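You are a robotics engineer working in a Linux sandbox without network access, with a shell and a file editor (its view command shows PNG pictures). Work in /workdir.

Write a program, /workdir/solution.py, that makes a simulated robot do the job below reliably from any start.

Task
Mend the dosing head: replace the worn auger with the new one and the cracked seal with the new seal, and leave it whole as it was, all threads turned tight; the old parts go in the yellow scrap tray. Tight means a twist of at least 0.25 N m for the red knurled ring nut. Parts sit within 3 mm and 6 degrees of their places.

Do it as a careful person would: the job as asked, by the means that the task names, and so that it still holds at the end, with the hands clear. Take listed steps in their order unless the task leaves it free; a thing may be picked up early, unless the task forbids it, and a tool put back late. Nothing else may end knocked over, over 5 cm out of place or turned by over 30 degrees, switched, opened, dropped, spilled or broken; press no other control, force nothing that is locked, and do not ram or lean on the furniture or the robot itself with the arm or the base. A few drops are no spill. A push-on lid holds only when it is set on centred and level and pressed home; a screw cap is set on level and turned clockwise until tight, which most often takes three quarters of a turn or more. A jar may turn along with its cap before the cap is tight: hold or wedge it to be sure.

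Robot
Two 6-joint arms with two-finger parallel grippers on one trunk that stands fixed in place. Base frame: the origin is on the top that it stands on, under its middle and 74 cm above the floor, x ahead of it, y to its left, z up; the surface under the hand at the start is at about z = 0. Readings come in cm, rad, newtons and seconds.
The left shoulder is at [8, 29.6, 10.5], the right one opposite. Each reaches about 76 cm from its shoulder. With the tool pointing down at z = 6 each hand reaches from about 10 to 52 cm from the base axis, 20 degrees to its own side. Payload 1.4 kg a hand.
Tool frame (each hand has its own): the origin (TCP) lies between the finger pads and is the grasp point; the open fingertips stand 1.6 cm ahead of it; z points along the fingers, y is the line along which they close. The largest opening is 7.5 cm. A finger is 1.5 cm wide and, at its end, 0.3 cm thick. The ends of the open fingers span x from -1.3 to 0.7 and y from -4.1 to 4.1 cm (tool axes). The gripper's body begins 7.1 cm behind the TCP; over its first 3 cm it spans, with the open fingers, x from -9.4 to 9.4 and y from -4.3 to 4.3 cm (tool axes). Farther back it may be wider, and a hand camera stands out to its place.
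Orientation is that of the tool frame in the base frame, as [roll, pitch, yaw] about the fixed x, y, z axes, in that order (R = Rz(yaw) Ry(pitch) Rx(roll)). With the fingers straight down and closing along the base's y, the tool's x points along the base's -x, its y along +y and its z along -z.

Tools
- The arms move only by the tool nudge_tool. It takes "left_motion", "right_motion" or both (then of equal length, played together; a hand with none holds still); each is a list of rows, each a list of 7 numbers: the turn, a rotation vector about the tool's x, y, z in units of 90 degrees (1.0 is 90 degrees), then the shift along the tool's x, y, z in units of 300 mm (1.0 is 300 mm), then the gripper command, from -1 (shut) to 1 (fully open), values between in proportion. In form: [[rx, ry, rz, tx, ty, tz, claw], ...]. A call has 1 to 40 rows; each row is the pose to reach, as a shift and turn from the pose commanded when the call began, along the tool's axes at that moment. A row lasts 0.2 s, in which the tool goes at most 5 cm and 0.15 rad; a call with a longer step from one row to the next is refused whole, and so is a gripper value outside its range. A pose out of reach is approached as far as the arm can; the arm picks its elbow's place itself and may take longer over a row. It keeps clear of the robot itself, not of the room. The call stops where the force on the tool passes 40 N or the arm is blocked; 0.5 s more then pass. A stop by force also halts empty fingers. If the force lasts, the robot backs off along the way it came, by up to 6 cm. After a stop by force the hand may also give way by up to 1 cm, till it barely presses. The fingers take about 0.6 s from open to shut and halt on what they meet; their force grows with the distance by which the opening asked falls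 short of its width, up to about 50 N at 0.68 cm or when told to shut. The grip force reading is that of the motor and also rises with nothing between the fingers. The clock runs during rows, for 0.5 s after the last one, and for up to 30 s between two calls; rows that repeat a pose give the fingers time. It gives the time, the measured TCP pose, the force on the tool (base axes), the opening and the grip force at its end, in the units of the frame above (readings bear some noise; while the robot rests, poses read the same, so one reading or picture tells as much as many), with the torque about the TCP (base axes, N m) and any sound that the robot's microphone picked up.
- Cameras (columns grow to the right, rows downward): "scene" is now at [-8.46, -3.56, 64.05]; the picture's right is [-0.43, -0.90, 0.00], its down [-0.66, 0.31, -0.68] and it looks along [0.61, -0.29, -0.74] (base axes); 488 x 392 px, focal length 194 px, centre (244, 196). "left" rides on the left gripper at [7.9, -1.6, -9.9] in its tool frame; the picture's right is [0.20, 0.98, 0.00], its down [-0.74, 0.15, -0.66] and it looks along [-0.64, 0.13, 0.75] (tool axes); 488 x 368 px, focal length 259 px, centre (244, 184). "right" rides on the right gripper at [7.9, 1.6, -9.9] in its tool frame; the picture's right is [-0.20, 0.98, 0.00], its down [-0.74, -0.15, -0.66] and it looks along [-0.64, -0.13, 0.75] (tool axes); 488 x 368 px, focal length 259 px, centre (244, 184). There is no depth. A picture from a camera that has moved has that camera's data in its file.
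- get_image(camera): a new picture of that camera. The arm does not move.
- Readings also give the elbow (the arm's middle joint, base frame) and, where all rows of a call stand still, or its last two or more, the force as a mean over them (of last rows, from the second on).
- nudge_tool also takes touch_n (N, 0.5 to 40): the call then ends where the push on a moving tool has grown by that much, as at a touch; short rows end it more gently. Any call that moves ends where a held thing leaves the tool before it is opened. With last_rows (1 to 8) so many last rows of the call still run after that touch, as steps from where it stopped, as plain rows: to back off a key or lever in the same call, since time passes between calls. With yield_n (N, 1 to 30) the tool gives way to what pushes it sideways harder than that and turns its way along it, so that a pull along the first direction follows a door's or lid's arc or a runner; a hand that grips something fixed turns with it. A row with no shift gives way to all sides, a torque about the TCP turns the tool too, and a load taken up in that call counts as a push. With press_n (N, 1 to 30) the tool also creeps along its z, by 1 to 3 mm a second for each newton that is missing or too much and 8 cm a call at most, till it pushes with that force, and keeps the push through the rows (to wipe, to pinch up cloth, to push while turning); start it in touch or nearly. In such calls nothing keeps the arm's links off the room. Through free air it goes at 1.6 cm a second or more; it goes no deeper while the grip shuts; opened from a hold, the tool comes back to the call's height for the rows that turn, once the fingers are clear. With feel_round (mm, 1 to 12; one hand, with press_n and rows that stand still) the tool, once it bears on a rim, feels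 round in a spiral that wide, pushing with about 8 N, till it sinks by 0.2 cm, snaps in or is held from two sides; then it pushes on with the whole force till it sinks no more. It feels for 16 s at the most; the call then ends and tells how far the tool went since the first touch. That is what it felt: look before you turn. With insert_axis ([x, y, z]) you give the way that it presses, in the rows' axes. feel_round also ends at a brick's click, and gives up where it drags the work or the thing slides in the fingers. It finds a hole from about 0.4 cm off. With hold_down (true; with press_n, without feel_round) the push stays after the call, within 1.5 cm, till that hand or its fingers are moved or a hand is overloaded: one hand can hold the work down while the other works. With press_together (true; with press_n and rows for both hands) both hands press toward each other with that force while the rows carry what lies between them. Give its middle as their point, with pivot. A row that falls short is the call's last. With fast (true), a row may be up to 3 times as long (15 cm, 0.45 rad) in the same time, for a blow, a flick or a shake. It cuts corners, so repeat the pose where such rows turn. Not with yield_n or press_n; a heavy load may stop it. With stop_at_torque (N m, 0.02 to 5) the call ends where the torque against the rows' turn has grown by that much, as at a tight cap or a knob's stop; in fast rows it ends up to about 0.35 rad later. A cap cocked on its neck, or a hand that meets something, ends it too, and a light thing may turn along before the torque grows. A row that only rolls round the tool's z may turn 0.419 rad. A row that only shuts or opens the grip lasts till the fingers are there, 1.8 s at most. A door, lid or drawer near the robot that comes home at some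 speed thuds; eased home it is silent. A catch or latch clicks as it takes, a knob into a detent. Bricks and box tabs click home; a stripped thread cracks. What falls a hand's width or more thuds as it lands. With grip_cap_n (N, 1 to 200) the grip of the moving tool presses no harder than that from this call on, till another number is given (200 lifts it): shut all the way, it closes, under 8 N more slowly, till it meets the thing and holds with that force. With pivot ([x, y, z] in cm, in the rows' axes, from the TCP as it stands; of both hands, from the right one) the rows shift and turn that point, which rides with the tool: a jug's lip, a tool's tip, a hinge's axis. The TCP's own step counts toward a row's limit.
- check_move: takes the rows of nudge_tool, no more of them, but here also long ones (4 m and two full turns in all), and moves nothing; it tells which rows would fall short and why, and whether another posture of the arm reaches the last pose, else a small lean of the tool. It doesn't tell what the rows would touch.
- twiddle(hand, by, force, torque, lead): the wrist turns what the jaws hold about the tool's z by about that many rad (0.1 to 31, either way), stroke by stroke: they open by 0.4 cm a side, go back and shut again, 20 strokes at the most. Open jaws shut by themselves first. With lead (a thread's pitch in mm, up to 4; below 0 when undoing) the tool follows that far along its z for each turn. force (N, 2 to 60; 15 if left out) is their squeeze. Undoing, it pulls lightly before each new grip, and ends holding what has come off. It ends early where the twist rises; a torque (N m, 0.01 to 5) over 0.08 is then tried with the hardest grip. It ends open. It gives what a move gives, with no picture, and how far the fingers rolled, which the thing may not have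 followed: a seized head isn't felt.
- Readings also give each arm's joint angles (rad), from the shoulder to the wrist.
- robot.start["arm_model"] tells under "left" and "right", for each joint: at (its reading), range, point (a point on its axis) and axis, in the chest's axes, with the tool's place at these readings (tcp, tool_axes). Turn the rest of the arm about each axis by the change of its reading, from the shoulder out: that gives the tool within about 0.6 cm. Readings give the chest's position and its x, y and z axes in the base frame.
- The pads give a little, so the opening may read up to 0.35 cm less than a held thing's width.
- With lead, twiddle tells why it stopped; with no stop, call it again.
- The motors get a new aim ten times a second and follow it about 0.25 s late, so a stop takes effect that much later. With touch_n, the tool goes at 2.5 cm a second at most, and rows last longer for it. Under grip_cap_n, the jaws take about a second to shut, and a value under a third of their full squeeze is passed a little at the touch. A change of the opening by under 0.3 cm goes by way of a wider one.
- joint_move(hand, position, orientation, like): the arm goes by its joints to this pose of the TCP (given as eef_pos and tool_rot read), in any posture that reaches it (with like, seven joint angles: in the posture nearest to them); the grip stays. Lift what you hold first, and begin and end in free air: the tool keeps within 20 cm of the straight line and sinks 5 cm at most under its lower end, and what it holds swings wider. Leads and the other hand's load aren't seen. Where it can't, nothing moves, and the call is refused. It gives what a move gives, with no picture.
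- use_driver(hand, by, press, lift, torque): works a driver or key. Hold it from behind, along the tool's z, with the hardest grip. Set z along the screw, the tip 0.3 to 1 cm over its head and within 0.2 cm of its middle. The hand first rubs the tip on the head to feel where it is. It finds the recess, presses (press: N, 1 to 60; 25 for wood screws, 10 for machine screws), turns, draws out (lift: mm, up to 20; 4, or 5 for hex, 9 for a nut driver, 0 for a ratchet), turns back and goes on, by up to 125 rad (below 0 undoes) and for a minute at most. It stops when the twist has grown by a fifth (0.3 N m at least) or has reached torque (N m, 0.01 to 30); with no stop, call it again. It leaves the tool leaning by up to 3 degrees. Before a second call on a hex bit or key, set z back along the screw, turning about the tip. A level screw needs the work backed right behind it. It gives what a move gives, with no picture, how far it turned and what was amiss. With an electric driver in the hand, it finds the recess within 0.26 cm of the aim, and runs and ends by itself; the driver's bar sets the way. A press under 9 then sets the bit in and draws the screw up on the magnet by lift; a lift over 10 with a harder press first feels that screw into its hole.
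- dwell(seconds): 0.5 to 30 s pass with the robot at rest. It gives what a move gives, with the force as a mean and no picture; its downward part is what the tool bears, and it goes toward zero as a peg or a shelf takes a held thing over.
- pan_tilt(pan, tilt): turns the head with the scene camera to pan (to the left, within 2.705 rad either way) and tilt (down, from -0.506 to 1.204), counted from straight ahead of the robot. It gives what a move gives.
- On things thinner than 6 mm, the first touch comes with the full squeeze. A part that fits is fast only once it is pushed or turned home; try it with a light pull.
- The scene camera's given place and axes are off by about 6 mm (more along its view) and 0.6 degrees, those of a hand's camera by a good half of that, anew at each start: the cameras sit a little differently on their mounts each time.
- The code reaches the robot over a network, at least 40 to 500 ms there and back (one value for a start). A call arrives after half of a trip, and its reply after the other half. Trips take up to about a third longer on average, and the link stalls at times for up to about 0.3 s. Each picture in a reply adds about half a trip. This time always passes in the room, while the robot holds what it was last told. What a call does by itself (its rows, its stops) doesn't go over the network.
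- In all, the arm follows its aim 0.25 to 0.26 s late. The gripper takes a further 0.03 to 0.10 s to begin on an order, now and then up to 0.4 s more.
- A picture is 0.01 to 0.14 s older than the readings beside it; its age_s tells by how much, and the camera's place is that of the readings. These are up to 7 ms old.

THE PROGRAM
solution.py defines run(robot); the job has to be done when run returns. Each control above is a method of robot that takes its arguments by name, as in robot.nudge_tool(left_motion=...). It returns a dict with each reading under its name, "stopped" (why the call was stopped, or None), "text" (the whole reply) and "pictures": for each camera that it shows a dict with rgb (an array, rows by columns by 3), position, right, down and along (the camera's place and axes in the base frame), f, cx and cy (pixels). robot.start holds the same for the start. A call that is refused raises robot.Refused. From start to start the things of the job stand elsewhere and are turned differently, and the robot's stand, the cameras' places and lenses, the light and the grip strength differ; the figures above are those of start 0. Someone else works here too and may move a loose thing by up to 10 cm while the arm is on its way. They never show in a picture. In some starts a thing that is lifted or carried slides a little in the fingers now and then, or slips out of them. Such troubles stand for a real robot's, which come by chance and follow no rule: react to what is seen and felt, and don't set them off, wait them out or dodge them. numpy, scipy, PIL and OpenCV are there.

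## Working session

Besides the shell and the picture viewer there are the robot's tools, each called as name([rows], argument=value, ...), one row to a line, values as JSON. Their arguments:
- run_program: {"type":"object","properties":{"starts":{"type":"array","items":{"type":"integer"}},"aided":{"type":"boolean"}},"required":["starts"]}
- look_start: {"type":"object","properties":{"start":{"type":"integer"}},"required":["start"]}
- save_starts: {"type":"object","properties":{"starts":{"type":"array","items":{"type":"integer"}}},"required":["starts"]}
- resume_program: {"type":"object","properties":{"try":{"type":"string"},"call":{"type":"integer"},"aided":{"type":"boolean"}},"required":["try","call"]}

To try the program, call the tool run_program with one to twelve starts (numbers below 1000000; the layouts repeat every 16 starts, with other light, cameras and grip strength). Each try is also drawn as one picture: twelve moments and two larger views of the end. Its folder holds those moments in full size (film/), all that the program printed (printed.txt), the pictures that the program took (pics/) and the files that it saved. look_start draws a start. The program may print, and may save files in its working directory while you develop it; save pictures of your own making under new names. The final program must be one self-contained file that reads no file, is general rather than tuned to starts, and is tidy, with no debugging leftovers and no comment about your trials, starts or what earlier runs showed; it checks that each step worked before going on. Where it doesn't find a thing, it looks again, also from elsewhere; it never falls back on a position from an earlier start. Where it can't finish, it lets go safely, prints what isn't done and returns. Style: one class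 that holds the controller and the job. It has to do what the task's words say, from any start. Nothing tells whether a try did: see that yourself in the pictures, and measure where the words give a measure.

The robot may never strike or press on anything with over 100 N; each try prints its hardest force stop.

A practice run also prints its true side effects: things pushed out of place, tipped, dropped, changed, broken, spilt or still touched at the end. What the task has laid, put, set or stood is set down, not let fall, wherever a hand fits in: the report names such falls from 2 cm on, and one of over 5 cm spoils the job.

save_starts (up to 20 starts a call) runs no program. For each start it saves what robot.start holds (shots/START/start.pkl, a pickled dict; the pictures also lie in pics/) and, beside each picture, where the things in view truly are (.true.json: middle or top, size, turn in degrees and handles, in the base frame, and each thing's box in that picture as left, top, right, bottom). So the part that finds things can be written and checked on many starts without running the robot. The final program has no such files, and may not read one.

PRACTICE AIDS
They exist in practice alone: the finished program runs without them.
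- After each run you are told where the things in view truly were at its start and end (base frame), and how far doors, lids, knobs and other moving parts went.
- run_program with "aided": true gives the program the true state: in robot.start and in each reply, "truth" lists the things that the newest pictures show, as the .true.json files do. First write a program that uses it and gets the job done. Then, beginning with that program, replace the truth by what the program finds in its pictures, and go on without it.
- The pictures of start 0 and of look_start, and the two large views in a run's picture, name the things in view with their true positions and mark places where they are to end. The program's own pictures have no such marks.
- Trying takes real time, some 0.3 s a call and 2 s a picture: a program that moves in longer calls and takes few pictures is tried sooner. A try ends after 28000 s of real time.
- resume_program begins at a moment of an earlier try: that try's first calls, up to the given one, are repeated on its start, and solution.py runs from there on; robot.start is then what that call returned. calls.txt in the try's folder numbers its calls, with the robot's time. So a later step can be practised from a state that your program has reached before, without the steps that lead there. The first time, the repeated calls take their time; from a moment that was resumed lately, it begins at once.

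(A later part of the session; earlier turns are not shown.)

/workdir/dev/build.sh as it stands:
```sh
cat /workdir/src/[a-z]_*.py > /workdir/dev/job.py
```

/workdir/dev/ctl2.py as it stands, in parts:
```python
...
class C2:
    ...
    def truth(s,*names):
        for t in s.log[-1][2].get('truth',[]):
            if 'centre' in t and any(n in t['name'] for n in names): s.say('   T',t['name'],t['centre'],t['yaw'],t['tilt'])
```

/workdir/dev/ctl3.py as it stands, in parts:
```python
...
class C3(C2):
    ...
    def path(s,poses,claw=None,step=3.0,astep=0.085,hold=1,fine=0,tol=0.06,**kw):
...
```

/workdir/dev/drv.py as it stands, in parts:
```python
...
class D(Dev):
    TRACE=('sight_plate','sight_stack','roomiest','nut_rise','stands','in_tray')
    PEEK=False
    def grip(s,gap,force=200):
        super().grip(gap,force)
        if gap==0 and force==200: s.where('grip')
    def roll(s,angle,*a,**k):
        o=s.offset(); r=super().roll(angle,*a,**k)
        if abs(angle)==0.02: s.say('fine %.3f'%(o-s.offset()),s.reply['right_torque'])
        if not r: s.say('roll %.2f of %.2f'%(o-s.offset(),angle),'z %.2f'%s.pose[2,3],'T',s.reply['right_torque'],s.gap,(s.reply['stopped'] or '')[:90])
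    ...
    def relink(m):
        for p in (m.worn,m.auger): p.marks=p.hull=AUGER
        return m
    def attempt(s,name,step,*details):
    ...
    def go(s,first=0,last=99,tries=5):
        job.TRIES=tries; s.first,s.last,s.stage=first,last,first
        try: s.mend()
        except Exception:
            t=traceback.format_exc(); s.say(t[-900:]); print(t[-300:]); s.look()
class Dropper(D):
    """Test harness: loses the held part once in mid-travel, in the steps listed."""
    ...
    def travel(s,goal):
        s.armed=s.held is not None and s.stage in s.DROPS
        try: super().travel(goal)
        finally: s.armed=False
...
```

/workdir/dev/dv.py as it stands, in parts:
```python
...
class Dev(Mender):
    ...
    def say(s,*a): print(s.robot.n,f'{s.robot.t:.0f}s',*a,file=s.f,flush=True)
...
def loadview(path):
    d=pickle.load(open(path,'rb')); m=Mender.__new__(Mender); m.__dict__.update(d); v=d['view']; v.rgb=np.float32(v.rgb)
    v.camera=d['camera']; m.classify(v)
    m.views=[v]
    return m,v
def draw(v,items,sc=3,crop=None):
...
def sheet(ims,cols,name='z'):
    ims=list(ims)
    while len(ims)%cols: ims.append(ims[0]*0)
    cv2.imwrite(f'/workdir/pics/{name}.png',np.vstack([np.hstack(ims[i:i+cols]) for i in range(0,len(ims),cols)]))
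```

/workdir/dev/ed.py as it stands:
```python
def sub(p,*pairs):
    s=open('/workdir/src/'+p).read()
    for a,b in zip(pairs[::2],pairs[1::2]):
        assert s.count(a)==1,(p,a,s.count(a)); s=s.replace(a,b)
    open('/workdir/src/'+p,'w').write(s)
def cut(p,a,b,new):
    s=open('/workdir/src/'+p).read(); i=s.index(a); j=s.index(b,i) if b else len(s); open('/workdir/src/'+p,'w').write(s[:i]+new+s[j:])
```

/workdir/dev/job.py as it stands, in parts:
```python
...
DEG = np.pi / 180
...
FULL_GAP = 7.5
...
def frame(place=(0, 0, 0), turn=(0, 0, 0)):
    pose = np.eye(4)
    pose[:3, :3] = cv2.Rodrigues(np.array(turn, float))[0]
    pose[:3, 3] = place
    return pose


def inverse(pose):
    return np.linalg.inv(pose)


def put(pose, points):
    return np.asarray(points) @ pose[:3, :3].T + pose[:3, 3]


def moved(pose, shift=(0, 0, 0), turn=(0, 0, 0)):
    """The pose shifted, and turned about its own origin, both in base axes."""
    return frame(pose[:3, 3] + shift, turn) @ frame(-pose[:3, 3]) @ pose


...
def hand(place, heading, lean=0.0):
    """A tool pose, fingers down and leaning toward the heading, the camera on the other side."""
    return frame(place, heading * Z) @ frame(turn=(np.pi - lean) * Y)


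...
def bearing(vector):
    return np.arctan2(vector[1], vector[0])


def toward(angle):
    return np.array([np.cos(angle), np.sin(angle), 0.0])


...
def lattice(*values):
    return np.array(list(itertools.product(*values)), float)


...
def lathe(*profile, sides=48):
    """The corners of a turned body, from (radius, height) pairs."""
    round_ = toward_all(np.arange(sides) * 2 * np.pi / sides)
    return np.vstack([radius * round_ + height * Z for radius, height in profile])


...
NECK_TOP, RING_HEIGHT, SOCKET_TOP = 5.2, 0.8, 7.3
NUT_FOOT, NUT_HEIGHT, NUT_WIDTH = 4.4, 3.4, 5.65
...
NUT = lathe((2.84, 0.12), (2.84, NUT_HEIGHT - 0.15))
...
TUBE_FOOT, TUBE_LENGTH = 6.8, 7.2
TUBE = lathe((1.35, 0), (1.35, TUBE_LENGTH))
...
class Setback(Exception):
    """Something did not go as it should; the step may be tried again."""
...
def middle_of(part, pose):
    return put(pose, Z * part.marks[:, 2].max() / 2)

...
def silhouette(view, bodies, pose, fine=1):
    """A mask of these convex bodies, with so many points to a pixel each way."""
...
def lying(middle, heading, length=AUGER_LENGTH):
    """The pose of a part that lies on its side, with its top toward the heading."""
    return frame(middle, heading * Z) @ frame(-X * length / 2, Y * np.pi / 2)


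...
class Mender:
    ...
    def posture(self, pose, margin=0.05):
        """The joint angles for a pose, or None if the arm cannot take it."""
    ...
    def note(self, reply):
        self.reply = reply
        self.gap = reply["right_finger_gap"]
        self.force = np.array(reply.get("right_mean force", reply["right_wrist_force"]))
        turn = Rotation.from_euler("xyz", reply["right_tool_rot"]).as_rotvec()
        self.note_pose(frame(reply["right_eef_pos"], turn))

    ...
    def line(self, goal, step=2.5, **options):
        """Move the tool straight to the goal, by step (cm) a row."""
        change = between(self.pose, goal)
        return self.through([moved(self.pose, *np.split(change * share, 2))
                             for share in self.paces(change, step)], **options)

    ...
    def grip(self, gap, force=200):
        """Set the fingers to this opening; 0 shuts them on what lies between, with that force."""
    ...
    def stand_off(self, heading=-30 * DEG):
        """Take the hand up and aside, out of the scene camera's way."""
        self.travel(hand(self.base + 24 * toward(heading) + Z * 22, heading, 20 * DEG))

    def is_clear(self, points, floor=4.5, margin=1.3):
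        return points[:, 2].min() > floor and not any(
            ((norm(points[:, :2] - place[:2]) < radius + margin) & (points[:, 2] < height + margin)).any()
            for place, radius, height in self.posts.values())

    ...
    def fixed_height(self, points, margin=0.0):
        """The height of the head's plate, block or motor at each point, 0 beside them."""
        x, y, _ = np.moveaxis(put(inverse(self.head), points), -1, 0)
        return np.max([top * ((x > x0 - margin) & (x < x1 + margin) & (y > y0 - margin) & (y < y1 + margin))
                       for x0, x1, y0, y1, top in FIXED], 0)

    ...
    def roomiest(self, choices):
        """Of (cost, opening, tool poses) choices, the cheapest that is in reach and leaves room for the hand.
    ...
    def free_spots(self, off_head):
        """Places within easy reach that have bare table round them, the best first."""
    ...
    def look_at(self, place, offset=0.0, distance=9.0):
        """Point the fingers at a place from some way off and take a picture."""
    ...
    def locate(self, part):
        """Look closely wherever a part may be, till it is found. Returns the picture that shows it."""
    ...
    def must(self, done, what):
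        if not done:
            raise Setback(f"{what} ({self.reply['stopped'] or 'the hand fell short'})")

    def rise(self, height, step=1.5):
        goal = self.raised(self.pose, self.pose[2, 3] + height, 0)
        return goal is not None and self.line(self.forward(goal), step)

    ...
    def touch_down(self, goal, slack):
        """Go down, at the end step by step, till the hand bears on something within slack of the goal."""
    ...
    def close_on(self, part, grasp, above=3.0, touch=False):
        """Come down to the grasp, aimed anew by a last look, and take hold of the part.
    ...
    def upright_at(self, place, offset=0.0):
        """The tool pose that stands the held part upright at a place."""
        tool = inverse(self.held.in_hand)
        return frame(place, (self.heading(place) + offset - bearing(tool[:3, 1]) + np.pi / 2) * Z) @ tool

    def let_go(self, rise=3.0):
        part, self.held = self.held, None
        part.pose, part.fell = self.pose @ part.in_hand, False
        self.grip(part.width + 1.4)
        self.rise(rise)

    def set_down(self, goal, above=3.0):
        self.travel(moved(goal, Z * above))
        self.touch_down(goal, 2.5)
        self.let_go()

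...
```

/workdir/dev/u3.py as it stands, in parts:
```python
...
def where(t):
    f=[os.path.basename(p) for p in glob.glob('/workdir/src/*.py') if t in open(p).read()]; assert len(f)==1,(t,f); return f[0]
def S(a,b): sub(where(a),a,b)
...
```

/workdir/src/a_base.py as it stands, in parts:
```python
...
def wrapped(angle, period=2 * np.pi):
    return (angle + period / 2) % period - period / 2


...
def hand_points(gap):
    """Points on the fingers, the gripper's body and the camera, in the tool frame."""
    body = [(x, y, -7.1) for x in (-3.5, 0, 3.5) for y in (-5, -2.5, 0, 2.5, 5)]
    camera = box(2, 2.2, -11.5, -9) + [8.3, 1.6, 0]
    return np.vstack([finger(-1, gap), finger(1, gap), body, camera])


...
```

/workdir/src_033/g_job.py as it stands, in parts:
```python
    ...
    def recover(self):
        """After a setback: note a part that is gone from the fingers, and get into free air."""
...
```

View /workdir/pics/z.png

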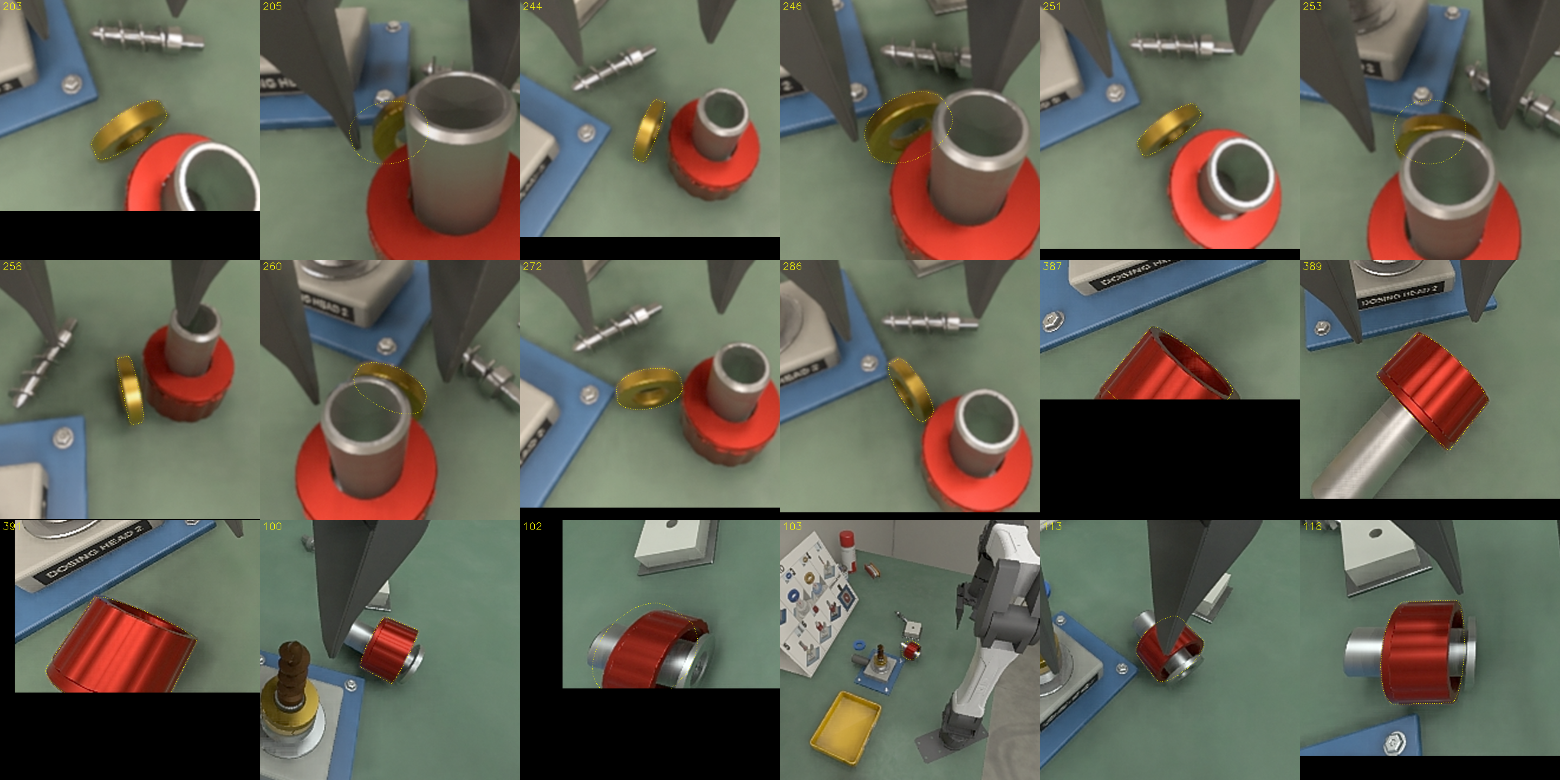

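```bash
cd /workdir/dev; cat > u9.py <<'E'
from u3 import S
S("TUBE = lathe((1.35, 0), (1.35, TUBE_LENGTH))\n","TUBE, FLANGE = lathe((1.35, 0), (1.35, TUBE_LENGTH)), lathe((2.05, 0), (2.05, 0.6))\n")
S('''    def close_on(self, part, grasp, above=3.0, touch=False):
        """Come down to the grasp, aimed anew by a last look, and take hold of the part.

        With touch the fingertips go down to what the part lies on, which tells how it is held.
''','''    def close_on(self, part, grasp, above=3.0, touch=False, width=None):
        """Come down to the grasp, aimed anew by a last look, and take hold of the part.

        With touch the fingertips go down to what the part lies on, which tells how it is held.
        width is the opening to expect, if the grip is not the usual one.
''')
S('''        self.grip(0)
        if abs(self.gap - part.width) > 0.2:''','''        self.grip(0)
        if abs(self.gap - (width or part.width)) > 0.2:''')
S("        self.grip(part.width + 1.4)\n","        self.grip(self.gap + 1.4)\n")
S('''        self.locate(ring)
        place, choices, mounted''','''        self.locate(ring)
        if on_its_side(ring.pose):
            self.pick_edgewise(ring)
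            self.park_ring(ring)
            raise Setback(f"the {ring.name} stood on its edge and had to be laid flat")
        place, choices, mounted''')
S('''    def park_ring(self, ring):
        spot = self.free_spots(11)[0]
        self.set_down(self.upright_at(spot))
''','''    def pick_edgewise(self, ring):
        """Take a ring that stands on its edge by its two faces."""
        place, heading = middle_of(ring, ring.pose) * [1, 1, 0], bearing(ring.pose[:3, 2])
        place += Z * (self.fixed_height(place) + 3.0)
        self.grip(3.0)
        choices = [(abs(lean) / 20, self.gap, [hand(place, heading + turn * DEG, lean * DEG)])
                   for turn, lean in lattice((-90, 90), range(-30, 31, 15))]
        self.close_on(ring, self.roomiest(choices)[1], width=RING_HEIGHT)

    def park_ring(self, ring):
        """Lay the held ring on the table; one held by its faces is set down aslant, so that it tips flat."""
        spot = self.free_spots(11)[0]
        aslant = hand(spot + Z * 2.4, self.heading(spot)) @ frame(turn=40 * DEG * X)
        self.set_down(aslant if on_its_side(ring.in_hand) else self.upright_at(spot))
''')
S('''def middle_of(part, pose):
    return put(pose, Z * part.marks[:, 2].max() / 2)
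''','''def middle_of(part, pose):
    return put(pose, Z * part.marks[:, 2].max() / 2)


def on_its_side(pose):
    return abs(pose[2, 2]) < 0.7

''')
S('''        if not mounted:
            self.locate(tube)
''','''        if not mounted:
            self.locate(tube)
            if on_its_side(tube.pose):
                self.stand_up(tube)
                raise Setback("the tube lay on its side and had to be stood up")
''')
S('''    def pick_tube(self, tube):
''','''    def tube_heading(self, middle, heading):
        """Look which way along this heading the top of a tube points that lies in its nut."""
        views = [self.look_at(middle, turn * DEG, 12) for turn in (-40, 40)]

        def cover(heading, slide):
            pose, bodies = lying(middle, heading, NUT_HEIGHT), [NUT, TUBE + Z * slide, FLANGE + Z * slide]
            return sum(np.where(view.ground, -1, 1)[view.open & (silhouette(view, bodies, pose) > 0)].sum()
                       for view in views)

        return max(lattice((heading, heading + np.pi), np.arange(-4, 2.6, 0.5)), key=lambda way: cover(*way))[0]

    def stand_up(self, tube):
        """Stand a lying tube up by its nut, tipping it so low over the table that it cannot slide out."""
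        self.grip(FULL_GAP)
        middle = middle_of(tube, tube.pose)
        heading = self.tube_heading(middle, bearing(tube.pose[:3, 2]))
        tube.pose = lying(middle, heading, NUT_HEIGHT)
        choices = [(lean / 5, self.gap, [hand(middle, heading, lean * DEG) @ frame(turn=turn * DEG * Z)])
                   for lean, turn in lattice((-40, -30, -20, 0), (0, 180))]
        self.close_on(tube, self.roomiest(choices)[1], 4, width=NUT_WIDTH)
        try:
            rest = 40 * DEG - np.arcsin(self.pose[:3, 2] @ toward(heading))
            tipping = frame(turn=-rest * np.sign(tube.in_hand[0, 2]) * Y)
            starts = {turn: moved(self.pose, Z * 1.1, turn * DEG * Z) for turn in range(-120, 121, 20)}
            start = self.roomiest([(abs(turn) / 90, self.gap, [pose, pose @ tipping])
                                   for turn, pose in starts.items()])[1]
            for pose in (moved(self.pose, Z * 4), moved(start, Z * 3), start, start @ tipping):
                self.must(self.line(pose, 1.2, free=False), "the tube could not be stood up")
            self.touch_down(moved(start @ tipping, -Z * 1.8), 2.5)
        finally:
            if self.held:
                self.let_go(6)
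                tube.pose, tube.fell = frame(middle * [1, 1, 0]), True

    def pick_tube(self, tube):
''')
E
python u9.py; sh build.sh; awk 'length>120' job.py; grep -n "INJECTED DROP tube" -A4 ../runs/043_start7[45]/dev.txt | cut -c1-200; python - <<'E'
from dv import *
h=0.3
for turn in (0,180):
    p=hand(np.zeros(3),h,-40*DEG)@frame(turn=turn*DEG*Z); ih=inverse(p)@lying(np.zeros(3),h,3.4)
    rest=40*DEG-np.arcsin(p[:3,2]@toward(h)); q=p@frame(turn=-rest*np.sign(ih[0,2])*Y)
    print(rest/DEG,(q@ih)[:3,2],q[:3,2])
E
```

```text
../runs/043_start74/dev.txt:6:84 136s INJECTED DROP tube <29.23 -36.04 10.59|z 0.48 -0.12 -0.87|x@164> F [ 1.8 -0.1 -0.3] T [0.01, 0.08, 0.0] gap 2.64
../runs/043_start74/dev.txt-7-85 138s SETBACK Setback the tube has slipped out of the fingers ['park_tube', 'travel', 'travel', 'track', 'check_fingers']
../runs/043_start74/dev.txt-8-88 142s locate tube [ 30.11 -36.2    1.62]
../runs/043_start74/dev.txt-9-90 145s     T dosing tube [29.6, -35.9, 3.6] -82.0 0
../runs/043_start74/dev.txt-10-90 145s found [ 29.06 -36.     1.91]
--
../runs/043_start74/dev.txt:146:381 659s INJECTED DROP tube <31.36 -30.59 23.51|z 0.49 -0.02 -0.87|x@179> F [-2.   0.4 -4.5] T [0.02, 0.05, 0.01] gap 2.65
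../runs/043_start74/dev.txt-147-382 661s SETBACK Setback the tube has slipped out of the fingers ['mount_tube', 'travel', 'travel', 'track', 'check_fingers']
../runs/043_start74/dev.txt-148-385 665s locate tube [ 32.09 -30.68   1.62]
../runs/043_start74/dev.txt-149-412 712s     T dosing tube [21.3, -27.7, 2.1] -113.0 103
../runs/043_start74/dev.txt-150-412 712s SETBACK Setback the tube was not found ['pick_tube', 'locate', 'locate']
--
../runs/043_start75/dev.txt:6:82 139s INJECTED DROP tube <29.41 -36.04 18.89|z 0.48 -0.11 -0.87|x@164> F [ 2.7 -0.3 -0.8] T [0.0, 0.07, 0.04] gap 2.68
../runs/043_start75/dev.txt-7-83 142s SETBACK Setback the tube has slipped out of the fingers ['park_tube', 'travel', 'travel', 'track', 'check_fingers']
../runs/043_start75/dev.txt-8-86 146s locate tube [ 30.42 -36.13   1.62]
../runs/043_start75/dev.txt-9-113 196s     T dosing tube [36.3, -32.0, 2.7] -65.0 81
../runs/043_start75/dev.txt-10-113 196s SETBACK Setback the tube was not found ['pick_tube', 'locate', 'locate']
79.99999999999999 [ 0.17  0.05 -0.98] [-0.83 -0.26  0.5 ]
79.99999999999999 [ 0.17  0.05 -0.98] [-0.83 -0.26  0.5 ]
```

```bash
cd /workdir/dev; python - <<'E'
from u3 import S
S("frame(turn=-rest * np.sign(tube.in_hand[0, 2]) * Y)","frame(turn=rest * np.sign(tube.in_hand[0, 2]) * Y)")
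E
sh build.sh; ls ../runs/043_start75/view08*; sed -i "s/TRACE=('sight_plate',/TRACE=('tube_heading','sight_plate',/" drv.py; cat > ../solution.py <<'E'
import sys; sys.path.insert(0, '/workdir/dev')
from drv import *
def run(robot):
    t=robot.start['time_s']; R='/workdir/runs/'
    f,a,b=(R+'043_start74/view387.pkl',8,9) if t>600 else (R+'043_start65/view203.pkl',3,4) if t>300 else (R+'043_start75/view088.pkl',1,2)
    m=Dropper(robot,f).relink(); m.go(a,b,tries=8)
E
```

```text
../runs/043_start75/view081.pkl
../runs/043_start75/view088.pkl
```

resume_program(try="043_start75", call=88, aided=true)

```text
start 75: the program ran to its end; ended at 180 s after 20 calls; force stops 0; side effects: none; picture: runs/044_start75/film.png
truly, at the start (base frame, cm): new seal middle [46.7, -17.3, 0.4], turned -174.0 degrees; dosing tube middle [33.6, -20.2, 10.4], turned -45.0 degrees; new auger middle [54.6, -37.5, 1.0], turned -75.0 degrees; red knurled ring nut middle [33.6, -20.2, 6.1], turned -45.0 degrees; worn auger middle [33.6, -20.2, 9.5], turned -45.0 degrees; yellow scrap tray top [18.7, -4.6, 0.4], turned -45.0 degrees; nail brush middle [38.9, 29.0, 1.7], turned -53.0 degrees; auger holder middle [45.8, -38.1, 1.3], turned -37.0 degrees; torch middle [26.2, 38.9, 2.2], turned -31.0 degrees; leaflet middle [61.6, -4.6, 13.3], turned -40.0 degrees; yellow scrap tray middle [18.7, -4.6, 1.8], turned -45.0 degrees
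truly, at the end (base frame, cm): new seal middle [46.7, -17.3, 0.4], turned -174.0 degrees; brass backing ring middle [33.6, -20.2, 6.4], turned -44.0 degrees; dosing tube middle [27.2, -46.5, 3.6], turned -109.0 degrees; new auger middle [54.6, -37.5, 1.0], turned -75.0 degrees; red knurled ring nut middle [27.2, -46.4, 1.7], turned 41.0 degrees; worn auger middle [33.6, -20.2, 9.5], turned -45.0 degrees; yellow scrap tray top [18.7, -4.6, 0.4], turned -45.0 degrees; nail brush middle [38.9, 29.0, 1.7], turned -53.0 degrees; torch middle [26.2, 38.9, 2.2], turned -31.0 degrees; auger holder middle [45.8, -38.1, 1.3], turned -37.0 degrees; yellow scrap tray middle [18.7, -4.6, 1.8], turned -45.0 degrees; leaflet middle [61.6, -4.6, 13.3], turned -40.0 degrees
The dosing head is mended.
```

```bash
cd /workdir/dev; cut -c1-200 ../runs/044_start75/dev.txt; sed -n 78,92p ../runs/043_start75/calls.txt | cut -c1-100; python - <<'E'
from dv import *
ims=[]
for f in ['043_start75/view081','043_start75/view088','043_start75/view090','043_start75/view092','044_start75/view091','044_start75/view093']:
    f=f'../runs/{f}.pkl'
    if not os.path.exists(f): print('no',f); continue
    m,v=loadview(f); print(f,[(k,t['centre'],t['tilt']) for k,t in v.truth.items() if 'tube' in k or 'nut' in k]); ims.append(draw(v,[],sc=1))
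sheet(ims,3)
E
```

```text
89 148s locate tube [ 30.42 -36.13   1.62]
91 151s     T dosing tube [31.1, -36.2, 3.6] -84.0 0
91 151s found [ 29.99 -36.31   1.88]
96 160s grip <29.99 -36.28 6.05|z 0.48 -0.13 -0.87|x@165> F [-0.36 -0.41  1.39] T [-0.04, 0.05, 0.03] gap 2.67
99 164s hold True <4.03 -0.00 7.23|z -0.50 0.00 -0.86|x@163> -> <4.00 0.01 7.24|z -0.50 0.00 -0.86|x@163>
104 174s touch 3 [ 0.18 -0.11  0.33] F [-0.7  3.9  9.4] T [0.12, 0.27, -0.06]
104 174s let go tube <26.03 -46.50 6.20|z 0.39 -0.33 -0.86|x@139> F [-0.7  3.9  9.4] T [0.12, 0.27, -0.06] gap 2.67
107 178s SAVED 2
108 180s SAVED 3
78 130.7 s nudge_tool
79 132.8 s nudge_tool
80 135.4 s nudge_tool
81 135.6 s get_image
82 139.1 s nudge_tool
83 141.7 s nudge_tool
84 143.0 s nudge_tool
85 144.6 s nudge_tool
86 145.9 s nudge_tool
87 149.2 s nudge_tool
88 149.3 s get_image
89 151.4 s nudge_tool
90 151.5 s get_image
91 154.9 s nudge_tool
92 155.1 s get_image
../runs/043_start75/view081.pkl [('dosing tube', [33.2, -20.3, 20.2], 1), ('red knurled ring nut', [33.2, -20.3, 15.9], 1)]
../runs/043_start75/view088.pkl [('dosing tube', [36.3, -32.0, 2.7], 81), ('red knurled ring nut', [35.5, -32.5, 2.8], 90)]
../runs/043_start75/view090.pkl [('dosing tube', [36.3, -32.0, 2.7], 81), ('red knurled ring nut', [35.5, -32.5, 2.8], 90)]
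../runs/043_start75/view092.pkl [('dosing tube', [36.3, -32.0, 2.7], 81), ('red knurled ring nut', [35.5, -32.5, 2.8], 90)]
../runs/044_start75/view091.pkl [('dosing tube', [31.1, -36.2, 3.6], 0), ('red knurled ring nut', [31.1, -36.2, 1.7], 0)]
../runs/044_start75/view093.pkl [('dosing tube', [31.1, -36.2, 3.6], 0), ('red knurled ring nut', [31.1, -36.2, 1.7], 0)]
```

View /workdir/pics/z.png

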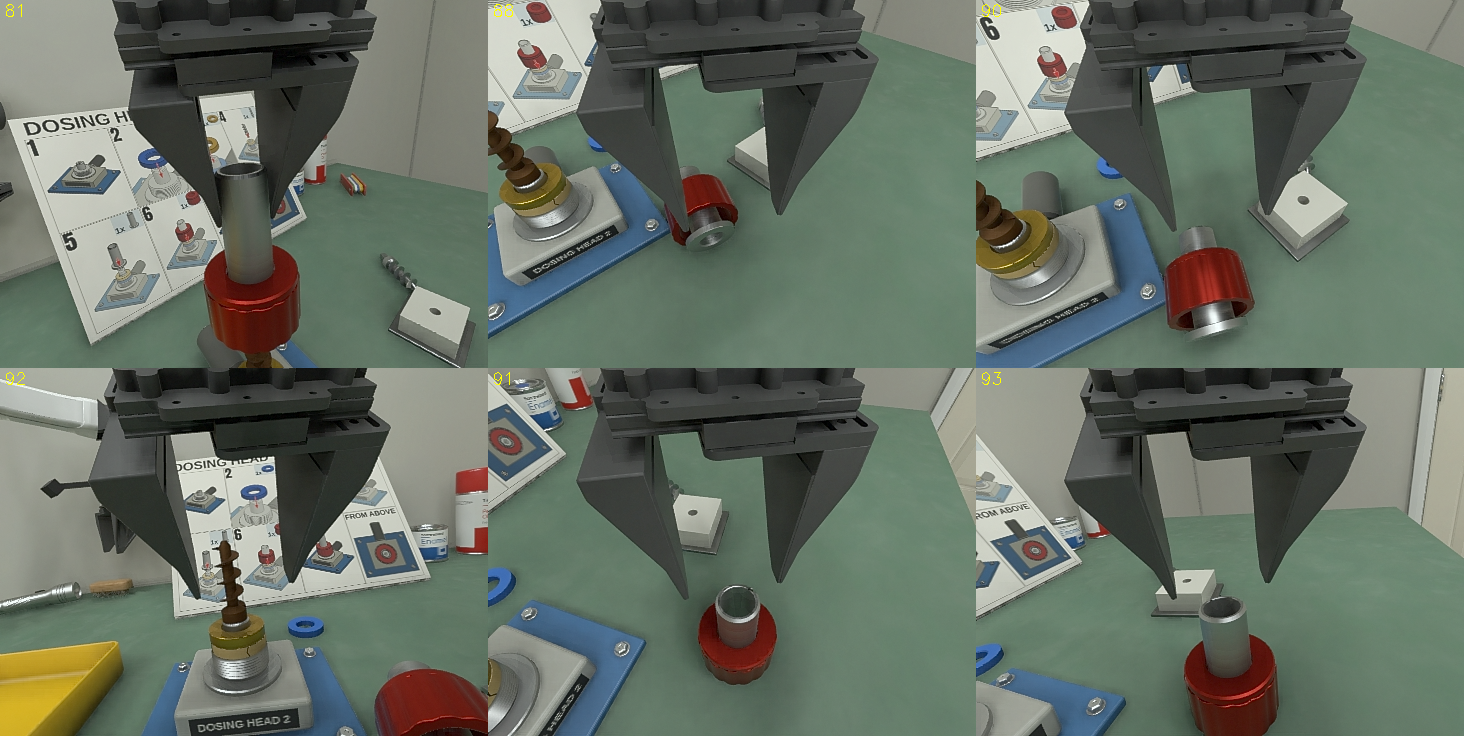

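```bash
cd /workdir/dev; cat >> drv.py <<'E'
class Toppler(Dropper):
    """Test harness: lays the tube on its side, or stands a ring on its edge, then lets the job's code recover."""
    def release(s):
        o=min(1,2*(s.held.width+1.6)/FULL_GAP-1); part=s.held
        s.note(s.robot.nudge_tool(right_motion=[[0]*6+[o]]*5)); s.claw=o
        s.held,part.pose,part.fell=None,s.pose@part.in_hand,True
        part.pose=frame(middle_of(part,part.pose)*[1,1,0]); s.rise(7)
    def topple(s,k,seed):
        rng=np.random.default_rng(seed*100+k); t=s.tube
        s.attempt('pick',s.carry,t,s.pick_tube,lambda p:None)
        spots=s.free_spots(15)
        for _ in range(500):
            spot=spots[rng.integers(min(len(spots),25))]; up=s.upright_at(spot+Z*1.2,rng.uniform(-1.3,1.3)); a=rng.uniform(0,6.28)
            piv=spot+Z*3.8; tilt=frame(piv,toward(a+np.pi/2)*62*DEG)@frame(-piv)@up
            if s.posture(up) is not None and s.posture(tilt) is not None and s.posture(moved(tilt,7*Z)) is not None and s.is_clear(put(tilt,hand_points(4)),1.0): break
        s.say('TOPPLE toward %.0f rel'%(wrapped(a-s.heading(spot))/DEG),spot)
        s.travel(moved(up,Z*2)); s.line(moved(tilt,Z*2)); s.line(tilt); s.release()
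        s.attempt('recover',s.carry,t,s.pick_tube,s.park_tube)
E
cat > ../solution.py <<'E'
import sys; sys.path.insert(0, '/workdir/dev')
from drv import *
def run(robot):
    R='/workdir/runs/'
    if robot.start['time_s']>300:
        m=Dropper(robot,R+'043_start65/view203.pkl').relink(); m.go(3,4,tries=8); return
    m=Toppler(robot,R+'043_start75/view081.pkl').relink(); m.held=m.tube; m.stage=20; job.TRIES=5
    m.stand_off() if 0 else None
    for p in ((30,-40),(34,-25)): m.look_at(m.base+p[0]*toward(p[1]*DEG),0,20)
    for k in range(4): m.topple(k,1)
E
```

```text
(no output)
```

resume_program(try="043_start65", call=203, aided=true)

```text
start 65: the program ran to its end; ended at 376 s after 30 calls; force stops 0; side effects: none; picture: runs/045_start65/film.png
truly, at the start (base frame, cm): new seal middle [53.7, -20.7, 0.4], turned 38.0 degrees; dosing tube middle [33.6, -20.2, 10.4], turned -45.0 degrees; new auger middle [39.4, -30.9, 1.0], turned -164.0 degrees; red knurled ring nut middle [33.6, -20.2, 6.1], turned -45.0 degrees; yellow scrap tray top [18.7, -4.6, 0.4], turned -45.0 degrees; nail brush middle [38.9, 29.0, 1.7], turned -53.0 degrees; auger holder middle [49.5, -28.3, 1.3], turned -45.0 degrees; torch middle [26.2, 38.9, 2.2], turned -31.0 degrees; leaflet middle [59.4, -4.1, 13.3], turned -41.0 degrees; yellow scrap tray middle [18.7, -4.6, 1.8], turned -45.0 degrees
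truly, at the end (base frame, cm): new seal middle [53.7, -20.7, 0.4], turned 38.0 degrees; brass backing ring middle [25.1, -46.4, 0.4], turned 170.0 degrees; dosing tube middle [31.2, -35.8, 3.6], turned -66.0 degrees; new auger middle [39.4, -30.9, 1.0], turned -164.0 degrees; red knurled ring nut middle [31.1, -35.8, 1.7], turned -96.0 degrees; worn auger middle [16.5, -5.1, 1.4], turned -44.0 degrees; cracked seal middle [33.6, -20.2, 5.6], turned -41.0 degrees; yellow scrap tray top [18.8, -4.9, 0.4], turned -45.0 degrees; nail brush middle [38.9, 29.0, 1.7], turned -53.0 degrees; torch middle [26.2, 38.9, 2.2], turned -31.0 degrees; auger holder middle [49.5, -28.3, 1.3], turned -45.0 degrees; leaflet middle [59.4, -4.1, 13.3], turned -41.0 degrees; yellow scrap tray middle [18.8, -4.9, 1.8], turned -45.0 degrees
Trying to take off the brass ring: the brass ring is no longer where it was
The dosing head is mended.
```

resume_program(try="043_start75", call=81, aided=true)

```text
start 75: the program crashed; ended at 478 s after 170 calls; force stops 0; side effects: none; picture: runs/046_start75/film.png
truly, at the start (base frame, cm): new seal middle [46.7, -17.3, 0.4], turned -174.0 degrees; dosing tube middle [33.6, -20.2, 10.4], turned -45.0 degrees; new auger middle [54.6, -37.5, 1.0], turned -75.0 degrees; red knurled ring nut middle [33.6, -20.2, 6.1], turned -45.0 degrees; worn auger middle [33.6, -20.2, 9.5], turned -45.0 degrees; yellow scrap tray top [18.7, -4.6, 0.4], turned -45.0 degrees; nail brush middle [38.9, 29.0, 1.7], turned -53.0 degrees; auger holder middle [45.8, -38.1, 1.3], turned -37.0 degrees; torch middle [26.2, 38.9, 2.2], turned -31.0 degrees; leaflet middle [61.6, -4.6, 13.3], turned -40.0 degrees; yellow scrap tray middle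 [18.7, -4.6, 1.8], turned -45.0 degrees
truly, at the end (base frame, cm): new seal middle [46.7, -17.3, 0.4], turned -174.0 degrees; brass backing ring middle [33.6, -20.2, 6.4], turned -44.0 degrees; dosing tube middle [47.9, -45.8, 2.5], turned -36.0 degrees; new auger middle [54.6, -37.5, 1.0], turned -75.0 degrees; red knurled ring nut middle [48.4, -45.2, 2.8], turned 146.0 degrees; worn auger middle [33.6, -20.2, 9.5], turned -45.0 degrees; yellow scrap tray top [18.7, -4.6, 0.4], turned -45.0 degrees; nail brush middle [38.9, 29.0, 1.7], turned -53.0 degrees; auger holder middle [45.8, -38.1, 1.3], turned -37.0 degrees; torch middle [26.2, 38.9, 2.2], turned -31.0 degrees; yellow scrap tray middle [18.7, -4.6, 1.8], turned -45.0 degrees; leaflet middle [61.6, -4.6, 13.3], turned -40.0 degrees; hex key set middle [89.1, -38.2, 1.4], turned 5.0 degrees
Trying to recover: a pose is out of reach
Trying to recover: there is no grip within reach
Trying to recover: there is no grip within reach
Trying to recover: a pose is out of reach
Trying to recover: there is no grip within reach
Trying to pick: a pose is out of reach
Trying to pick: there is no grip within reach
Trying to pick: the tube lay on its side and had to be stood up
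Trying to pick: there is no grip within reach
Trying to pick: there is no grip within reach
Traceback (most recent call last):
  File "solution.py", line 10, in run
    for k in range(4): m.topple(k,1)
                       ~~~~~~~~^^^^^
  File "/workdir/dev/drv.py", line 80, in topple
    spot=spots[rng.integers(min(len(spots),25))]; up=s.upright_at(spot+Z*1.2,rng.uniform(-1.3,1.3)); a=rng.uniform(0,6.28)
                                                     ~~~~~~~~~~~~^^^^^^^^^^^^^^^^^^^^^^^^^^^^^^^^^^
  File "/workdir/dev/job.py", line 1058, in upright_at
    tool = inverse(self.held.in_hand)
                   ^^^^^^^^^^^^^^^^^
AttributeError: 'NoneType' object has no attribute 'in_hand'
```

```bash
cd /workdir/dev; cut -c1-190 ../runs/045_start65/dev.txt; echo; cut -c1-210 ../runs/046_start75/dev.txt
```

```text
204 321s locate brass ring [ 27.54 -40.83   0.4 ]
208 328s found [ 31.69 -31.79   0.39]
208 328s roomiest -> (5.57, <31.65 -31.84 1.69|z 0.10 0.14 -0.98|x@-124>)
210 333s SETBACK Setback the brass ring is no longer where it was ['pick_ring', 'close_on']
213 337s locate brass ring [ 31.69 -31.79   0.39]
215 340s found [ 31.65 -32.03   0.6 ]
215 340s roomiest -> (5.60, <31.66 -31.88 1.80|z 0.00 0.00 -1.00|x@-95>)
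221 352s touch 3 [-0.    0.11  0.15] F [-0.6  0.   7.9] T [0.0, 0.33, -0.09]
223 354s grip <31.97 -31.53 1.88|z -0.00 0.00 -1.00|x@-94> F [-0.01 -0.35  5.29] T [0.02, 0.08, -0.02] gap 4.02
225 356s hold True <0.26 0.00 1.57|z -0.01 -0.00 -1.00|x@-95> -> <0.52 -0.01 1.57|z -0.01 0.00 -1.00|x@-95>
229 369s touch 3 [0.05 0.11 0.44] F [ 2.1 -1.4 11.6] T [0.04, 0.27, -0.01]
229 369s let go brass ring <23.42 -46.71 2.01|z 0.01 -0.01 -1.00|x@136> F [ 2.1 -1.4 11.6] T [0.04, 0.27, -0.01] gap 4.02
232 373s SAVED 4
233 376s SAVED 5

85 141s SAVED 21
85 141s TOPPLE toward 95 rel [ 42.49 -47.99   0.  ]
91 154s locate tube [ 41.95 -49.21   1.62]
95 161s     T dosing tube [46.9, -47.8, 2.6] -42.0 82
95 161s found [ 45.74 -48.26   3.  ]
100 171s tube_heading [ 45.74 -48.26   3.  ] 0.91 -> 0.91
100 171s roomiest -> (7.51, <45.74 -48.26 3.00|z -0.21 -0.27 -0.94|x@52>)
100 171s SETBACK Setback a pose is out of reach ['pick_tube', 'stand_up', 'close_on', 'travel', 'travel']
103 176s locate tube [ 45.7  -48.31   3.  ]
105 178s     T dosing tube [46.9, -47.8, 2.6] -42.0 82
105 178s found [ 45.74 -48.23   3.12]
110 189s tube_heading [ 45.74 -48.23   3.12] 0.96 -> 0.96
110 189s roomiest -> (7.48, <45.74 -48.23 3.12|z -0.20 -0.28 -0.94|x@55>)
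116 204s grip <45.90 -47.86 3.30|z -0.20 -0.28 -0.94|x@55> F [-0.47 -0.56  2.24] T [0.06, -0.07, 0.01] gap 5.64
116 204s let go tube <45.90 -47.86 3.30|z -0.20 -0.28 -0.94|x@55> F [-0.47 -0.56  2.24] T [0.06, -0.07, 0.01] gap 5.64
118 208s SETBACK Setback there is no grip within reach ['pick_tube', 'stand_up', 'g', 'roomiest']
121 212s locate tube [ 45.74 -48.23   1.62]
123 216s     T dosing tube [46.8, -47.7, 2.6] -41.0 82
123 216s found [ 45.58 -48.1    3.19]
128 225s tube_heading [ 45.58 -48.1    3.19] 0.98 -> 0.98
128 225s roomiest -> (7.53, <45.58 -48.10 3.19|z -0.19 -0.28 -0.94|x@56>)
132 237s grip <46.20 -47.64 3.34|z -0.19 -0.29 -0.94|x@56> F [ 0.99 -0.48  3.91] T [0.06, -0.02, 0.02] gap 5.64
132 237s let go tube <46.20 -47.64 3.34|z -0.19 -0.29 -0.94|x@56> F [ 0.99 -0.48  3.91] T [0.06, -0.02, 0.02] gap 5.64
134 241s SETBACK Setback there is no grip within reach ['pick_tube', 'stand_up', 'g', 'roomiest']
137 246s locate tube [ 45.58 -48.1    1.62]
139 251s     T dosing tube [46.8, -47.7, 2.6] -42.0 82
139 251s found [ 45.56 -48.34   3.04]
145 262s tube_heading [ 45.56 -48.34   3.04] 0.88 -> 0.88
145 262s roomiest -> (7.46, <45.56 -48.34 3.04|z -0.22 -0.26 -0.94|x@50>)
145 262s SETBACK Setback a pose is out of reach ['pick_tube', 'stand_up', 'close_on', 'travel', 'travel']
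149 267s locate tube [ 45.52 -48.4    3.04]
151 269s     T dosing tube [46.8, -47.7, 2.6] -42.0 82
151 269s found [ 45.55 -48.12   3.24]
156 280s tube_heading [ 45.55 -48.12   3.24] 0.92 -> 0.92
156 280s roomiest -> (7.46, <45.55 -48.12 3.24|z -0.21 -0.27 -0.94|x@53>)
161 294s grip <46.10 -47.78 3.27|z -0.21 -0.28 -0.94|x@53> F [-0.02 -0.39  2.09] T [0.06, -0.01, 0.01] gap 5.66
161 294s let go tube <46.10 -47.78 3.27|z -0.21 -0.28 -0.94|x@53> F [-0.02 -0.39  2.09] T [0.06, -0.01, 0.01] gap 5.66
163 298s SETBACK Setback there is no grip within reach ['pick_tube', 'stand_up', 'g', 'roomiest']
166 302s locate tube [ 45.55 -48.12   1.62]
168 308s     T dosing tube [46.8, -47.7, 2.6] -42.0 82
168 308s found [ 45.58 -48.31   3.06]
173 318s tube_heading [ 45.58 -48.31   3.06] 0.88 -> 0.88
173 318s roomiest -> (7.44, <45.58 -48.31 3.06|z -0.22 -0.26 -0.94|x@50>)
173 318s SETBACK Setback a pose is out of reach ['pick_tube', 'stand_up', 'close_on', 'travel', 'travel']
176 322s locate tube [ 45.54 -48.37   3.06]
178 324s     T dosing tube [46.8, -47.7, 2.6] -42.0 82
178 324s found [ 45.53 -48.08   3.24]
183 336s tube_heading [ 45.53 -48.08   3.24] 0.92 -> 0.92
183 336s roomiest -> (7.46, <45.53 -48.08 3.24|z -0.21 -0.27 -0.94|x@53>)
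187 347s grip <46.20 -47.64 3.43|z -0.20 -0.28 -0.94|x@53> F [ 0.42 -0.45  2.64] T [0.07, 0.05, 0.0] gap 5.66
187 347s let go tube <46.20 -47.64 3.43|z -0.20 -0.28 -0.94|x@53> F [ 0.42 -0.45  2.64] T [0.07, 0.05, 0.0] gap 5.66
189 352s SETBACK Setback there is no grip within reach ['pick_tube', 'stand_up', 'g', 'roomiest']
192 356s locate tube [ 45.53 -48.08   1.62]
194 360s     T dosing tube [46.8, -47.7, 2.6] -42.0 82
194 360s found [ 45.59 -48.09   3.19]
199 369s tube_heading [ 45.59 -48.09   3.19] 0.98 -> 0.98
199 369s roomiest -> (7.47, <45.59 -48.09 3.19|z -0.19 -0.28 -0.94|x@56>)
206 387s grip <45.94 -47.73 3.24|z -0.19 -0.29 -0.94|x@56> F [-0.22 -0.25  2.95] T [0.08, 0.01, 0.03] gap 5.65
206 387s roomiest -> (5.65, <45.94 -47.73 4.34|z -0.19 -0.29 -0.94|x@56>)
211 397s touch 1 [0.22 0.09 1.75] F [-1.8 -2.   6.3] T [-0.11, 0.2, -0.03]
211 397s let go tube <46.16 -47.64 4.29|z 0.38 0.55 -0.75|x@57> F [-1.8 -2.   6.3] T [-0.11, 0.2, -0.03] gap 5.64
214 401s SETBACK Setback the tube lay on its side and had to be stood up ['pick_tube']
217 406s locate tube [ 45.59 -48.09   1.62]
221 413s     T dosing tube [47.9, -45.8, 2.5] -34.0 83
221 413s found [ 47.43 -45.32   3.01]
226 424s tube_heading [ 47.43 -45.32   3.01] 0.94 -> 4.09
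226 424s roomiest -> (7.45, <47.43 -45.32 3.01|z 0.38 0.52 -0.77|x@54>)
230 435s grip <47.58 -45.28 3.32|z 0.38 0.52 -0.76|x@54> F [-0.84 -0.17  1.78] T [-0.04, 0.05, 0.03] gap 5.71
230 435s let go tube <47.58 -45.28 3.32|z 0.38 0.52 -0.76|x@54> F [-0.84 -0.17  1.78] T [-0.04, 0.05, 0.03] gap 5.71
232 439s SETBACK Setback there is no grip within reach ['pick_tube', 'stand_up', 'g', 'roomiest']
235 442s locate tube [ 47.43 -45.32   1.62]
237 450s     T dosing tube [47.9, -45.8, 2.5] -36.0 83
237 450s found [ 47.39 -45.25   3.28]
242 461s tube_heading [ 47.39 -45.25   3.28] 0.97 -> 4.12
242 461s roomiest -> (7.48, <47.39 -45.25 3.28|z 0.36 0.53 -0.77|x@-124>)
247 471s grip <47.40 -45.65 2.90|z 0.36 0.53 -0.77|x@-124> F [-0.4  -0.96  2.54] T [0.03, 0.01, 0.04] gap 5.62
247 471s let go tube <47.40 -45.65 2.90|z 0.36 0.53 -0.77|x@-124> F [-0.4  -0.96  2.54] T [0.03, 0.01, 0.04] gap 5.62
249 475s SETBACK Setback there is no grip within reach ['pick_tube', 'stand_up', 'g', 'roomiest']
```

```bash
cd /workdir/dev; cat > u10.py <<'E'
from dv import *
m,v=loadview('../runs/046_start75/view095.pkl')
print(m.ranges.T)
for turn in (0,180):
  print('turn',turn,'  rel heading:',*['%4d'%a for a in range(-180,180,30)])
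  for r in (24,28,32,36,40,44,50):
    row=[]
    for a in range(-180,180,30):
        p=m.base+r*toward(-0.4)+Z*3; ok=lambda lean:all(m.posture(moved(hand(p,-0.4+a*DEG,lean*DEG)@frame(turn=turn*DEG*Z),Z*u)) is not None for u in (0,4))
        row.append(''.join(c if ok(l) else '.' for c,l in zip('-o+',(-40,0,40))))
    print('  r',r,' '*15,*[' '+x for x in row])
E
python u10.py; cat > u11.py <<'E'
from dv import *
ims=[]
for n in (98,100,223,226,240,242):
    fs=[f for f in glob.glob('../runs/046_start75/view*.pkl') if abs(int(f[-7:-4])-n)<1]
    for f in fs:
        m,v=loadview(f); p=m.tube.pose
        ims.append(cv2.resize(draw(v,[([NUT],p,(0,255,255))],sc=2,crop=(middle_of(m.tube,p),110)),(260,260)))
sheet(ims,6)
E
ls ../runs/046_start75/view*.pkl | sed 's/.*view//;s/.pkl//' | tr '\n' ' '; python u11.py
```

```text
[[-2.58 -1.54  0.03 -1.54  0.03 -2.06]
 [ 3.02  2.06  3.05  1.54  3.11  2.06]]
turn 0   rel heading: -180 -150 -120  -90  -60  -30    0   30   60   90  120  150
  r 24                  ...  ...  -o.  -o+  -o+  .o+  .o+  .o+  -o+  -o+  -o.  ...
  r 28                  ...  ...  -o.  -o+  .o+  .o+  .o+  .o+  .o+  -o+  -o.  ...
  r 32                  ...  ...  -o.  -o+  .o+  .o+  .o+  .o+  .o+  -o+  -o.  ...
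  r 36                  ...  ...  -o.  -o+  .o+  .o+  .o+  .o+  .o+  -o+  -o.  ...
  r 40                  ...  ...  -o.  -o+  .o+  .o+  .o+  .o+  .o+  -o+  -o.  ...
  r 44                  ...  ...  -..  .o.  ..+  ..+  ..+  ..+  ..+  .o.  -o.  ...
  r 50                  ...  ...  -..  ...  ..+  ..+  ..+  ..+  ..+  ...  -..  ...
turn 180   rel heading: -180 -150 -120  -90  -60  -30    0   30   60   90  120  150
  r 24                  -o.  -o.  -o+  -o+  .o+  ...  ...  ...  .o+  -o+  -o+  -o.
  r 28                  -o.  -o.  -o.  -o+  .o+  ...  ...  ...  .o+  -o+  -o.  -o.
  r 32                  -o.  -o.  -o.  -o+  .o+  ...  ...  ...  .o+  -o+  -o.  -o.
  r 36                  -o.  -o.  -o.  -o+  .o+  ...  ...  ...  .o+  -o+  -o.  -o.
  r 40                  -o.  -o.  -o.  -o+  .o+  ...  ...  ...  .o+  -o+  -o.  -o.
  r 44                  -..  -..  -..  .o.  .o+  ...  ...  ...  ..+  .o.  -..  -..
  r 50                  -..  -..  -..  ...  ..+  ...  ...  ...  ..+  ...  -..  -..
083 085 093 095 098 100 105 108 110 112 123 126 128 130 139 143 145 151 154 156 158 168 171 173 178 181 183 185 194 197 199 201 219 221 224 226 228 237 240 242 244 
```

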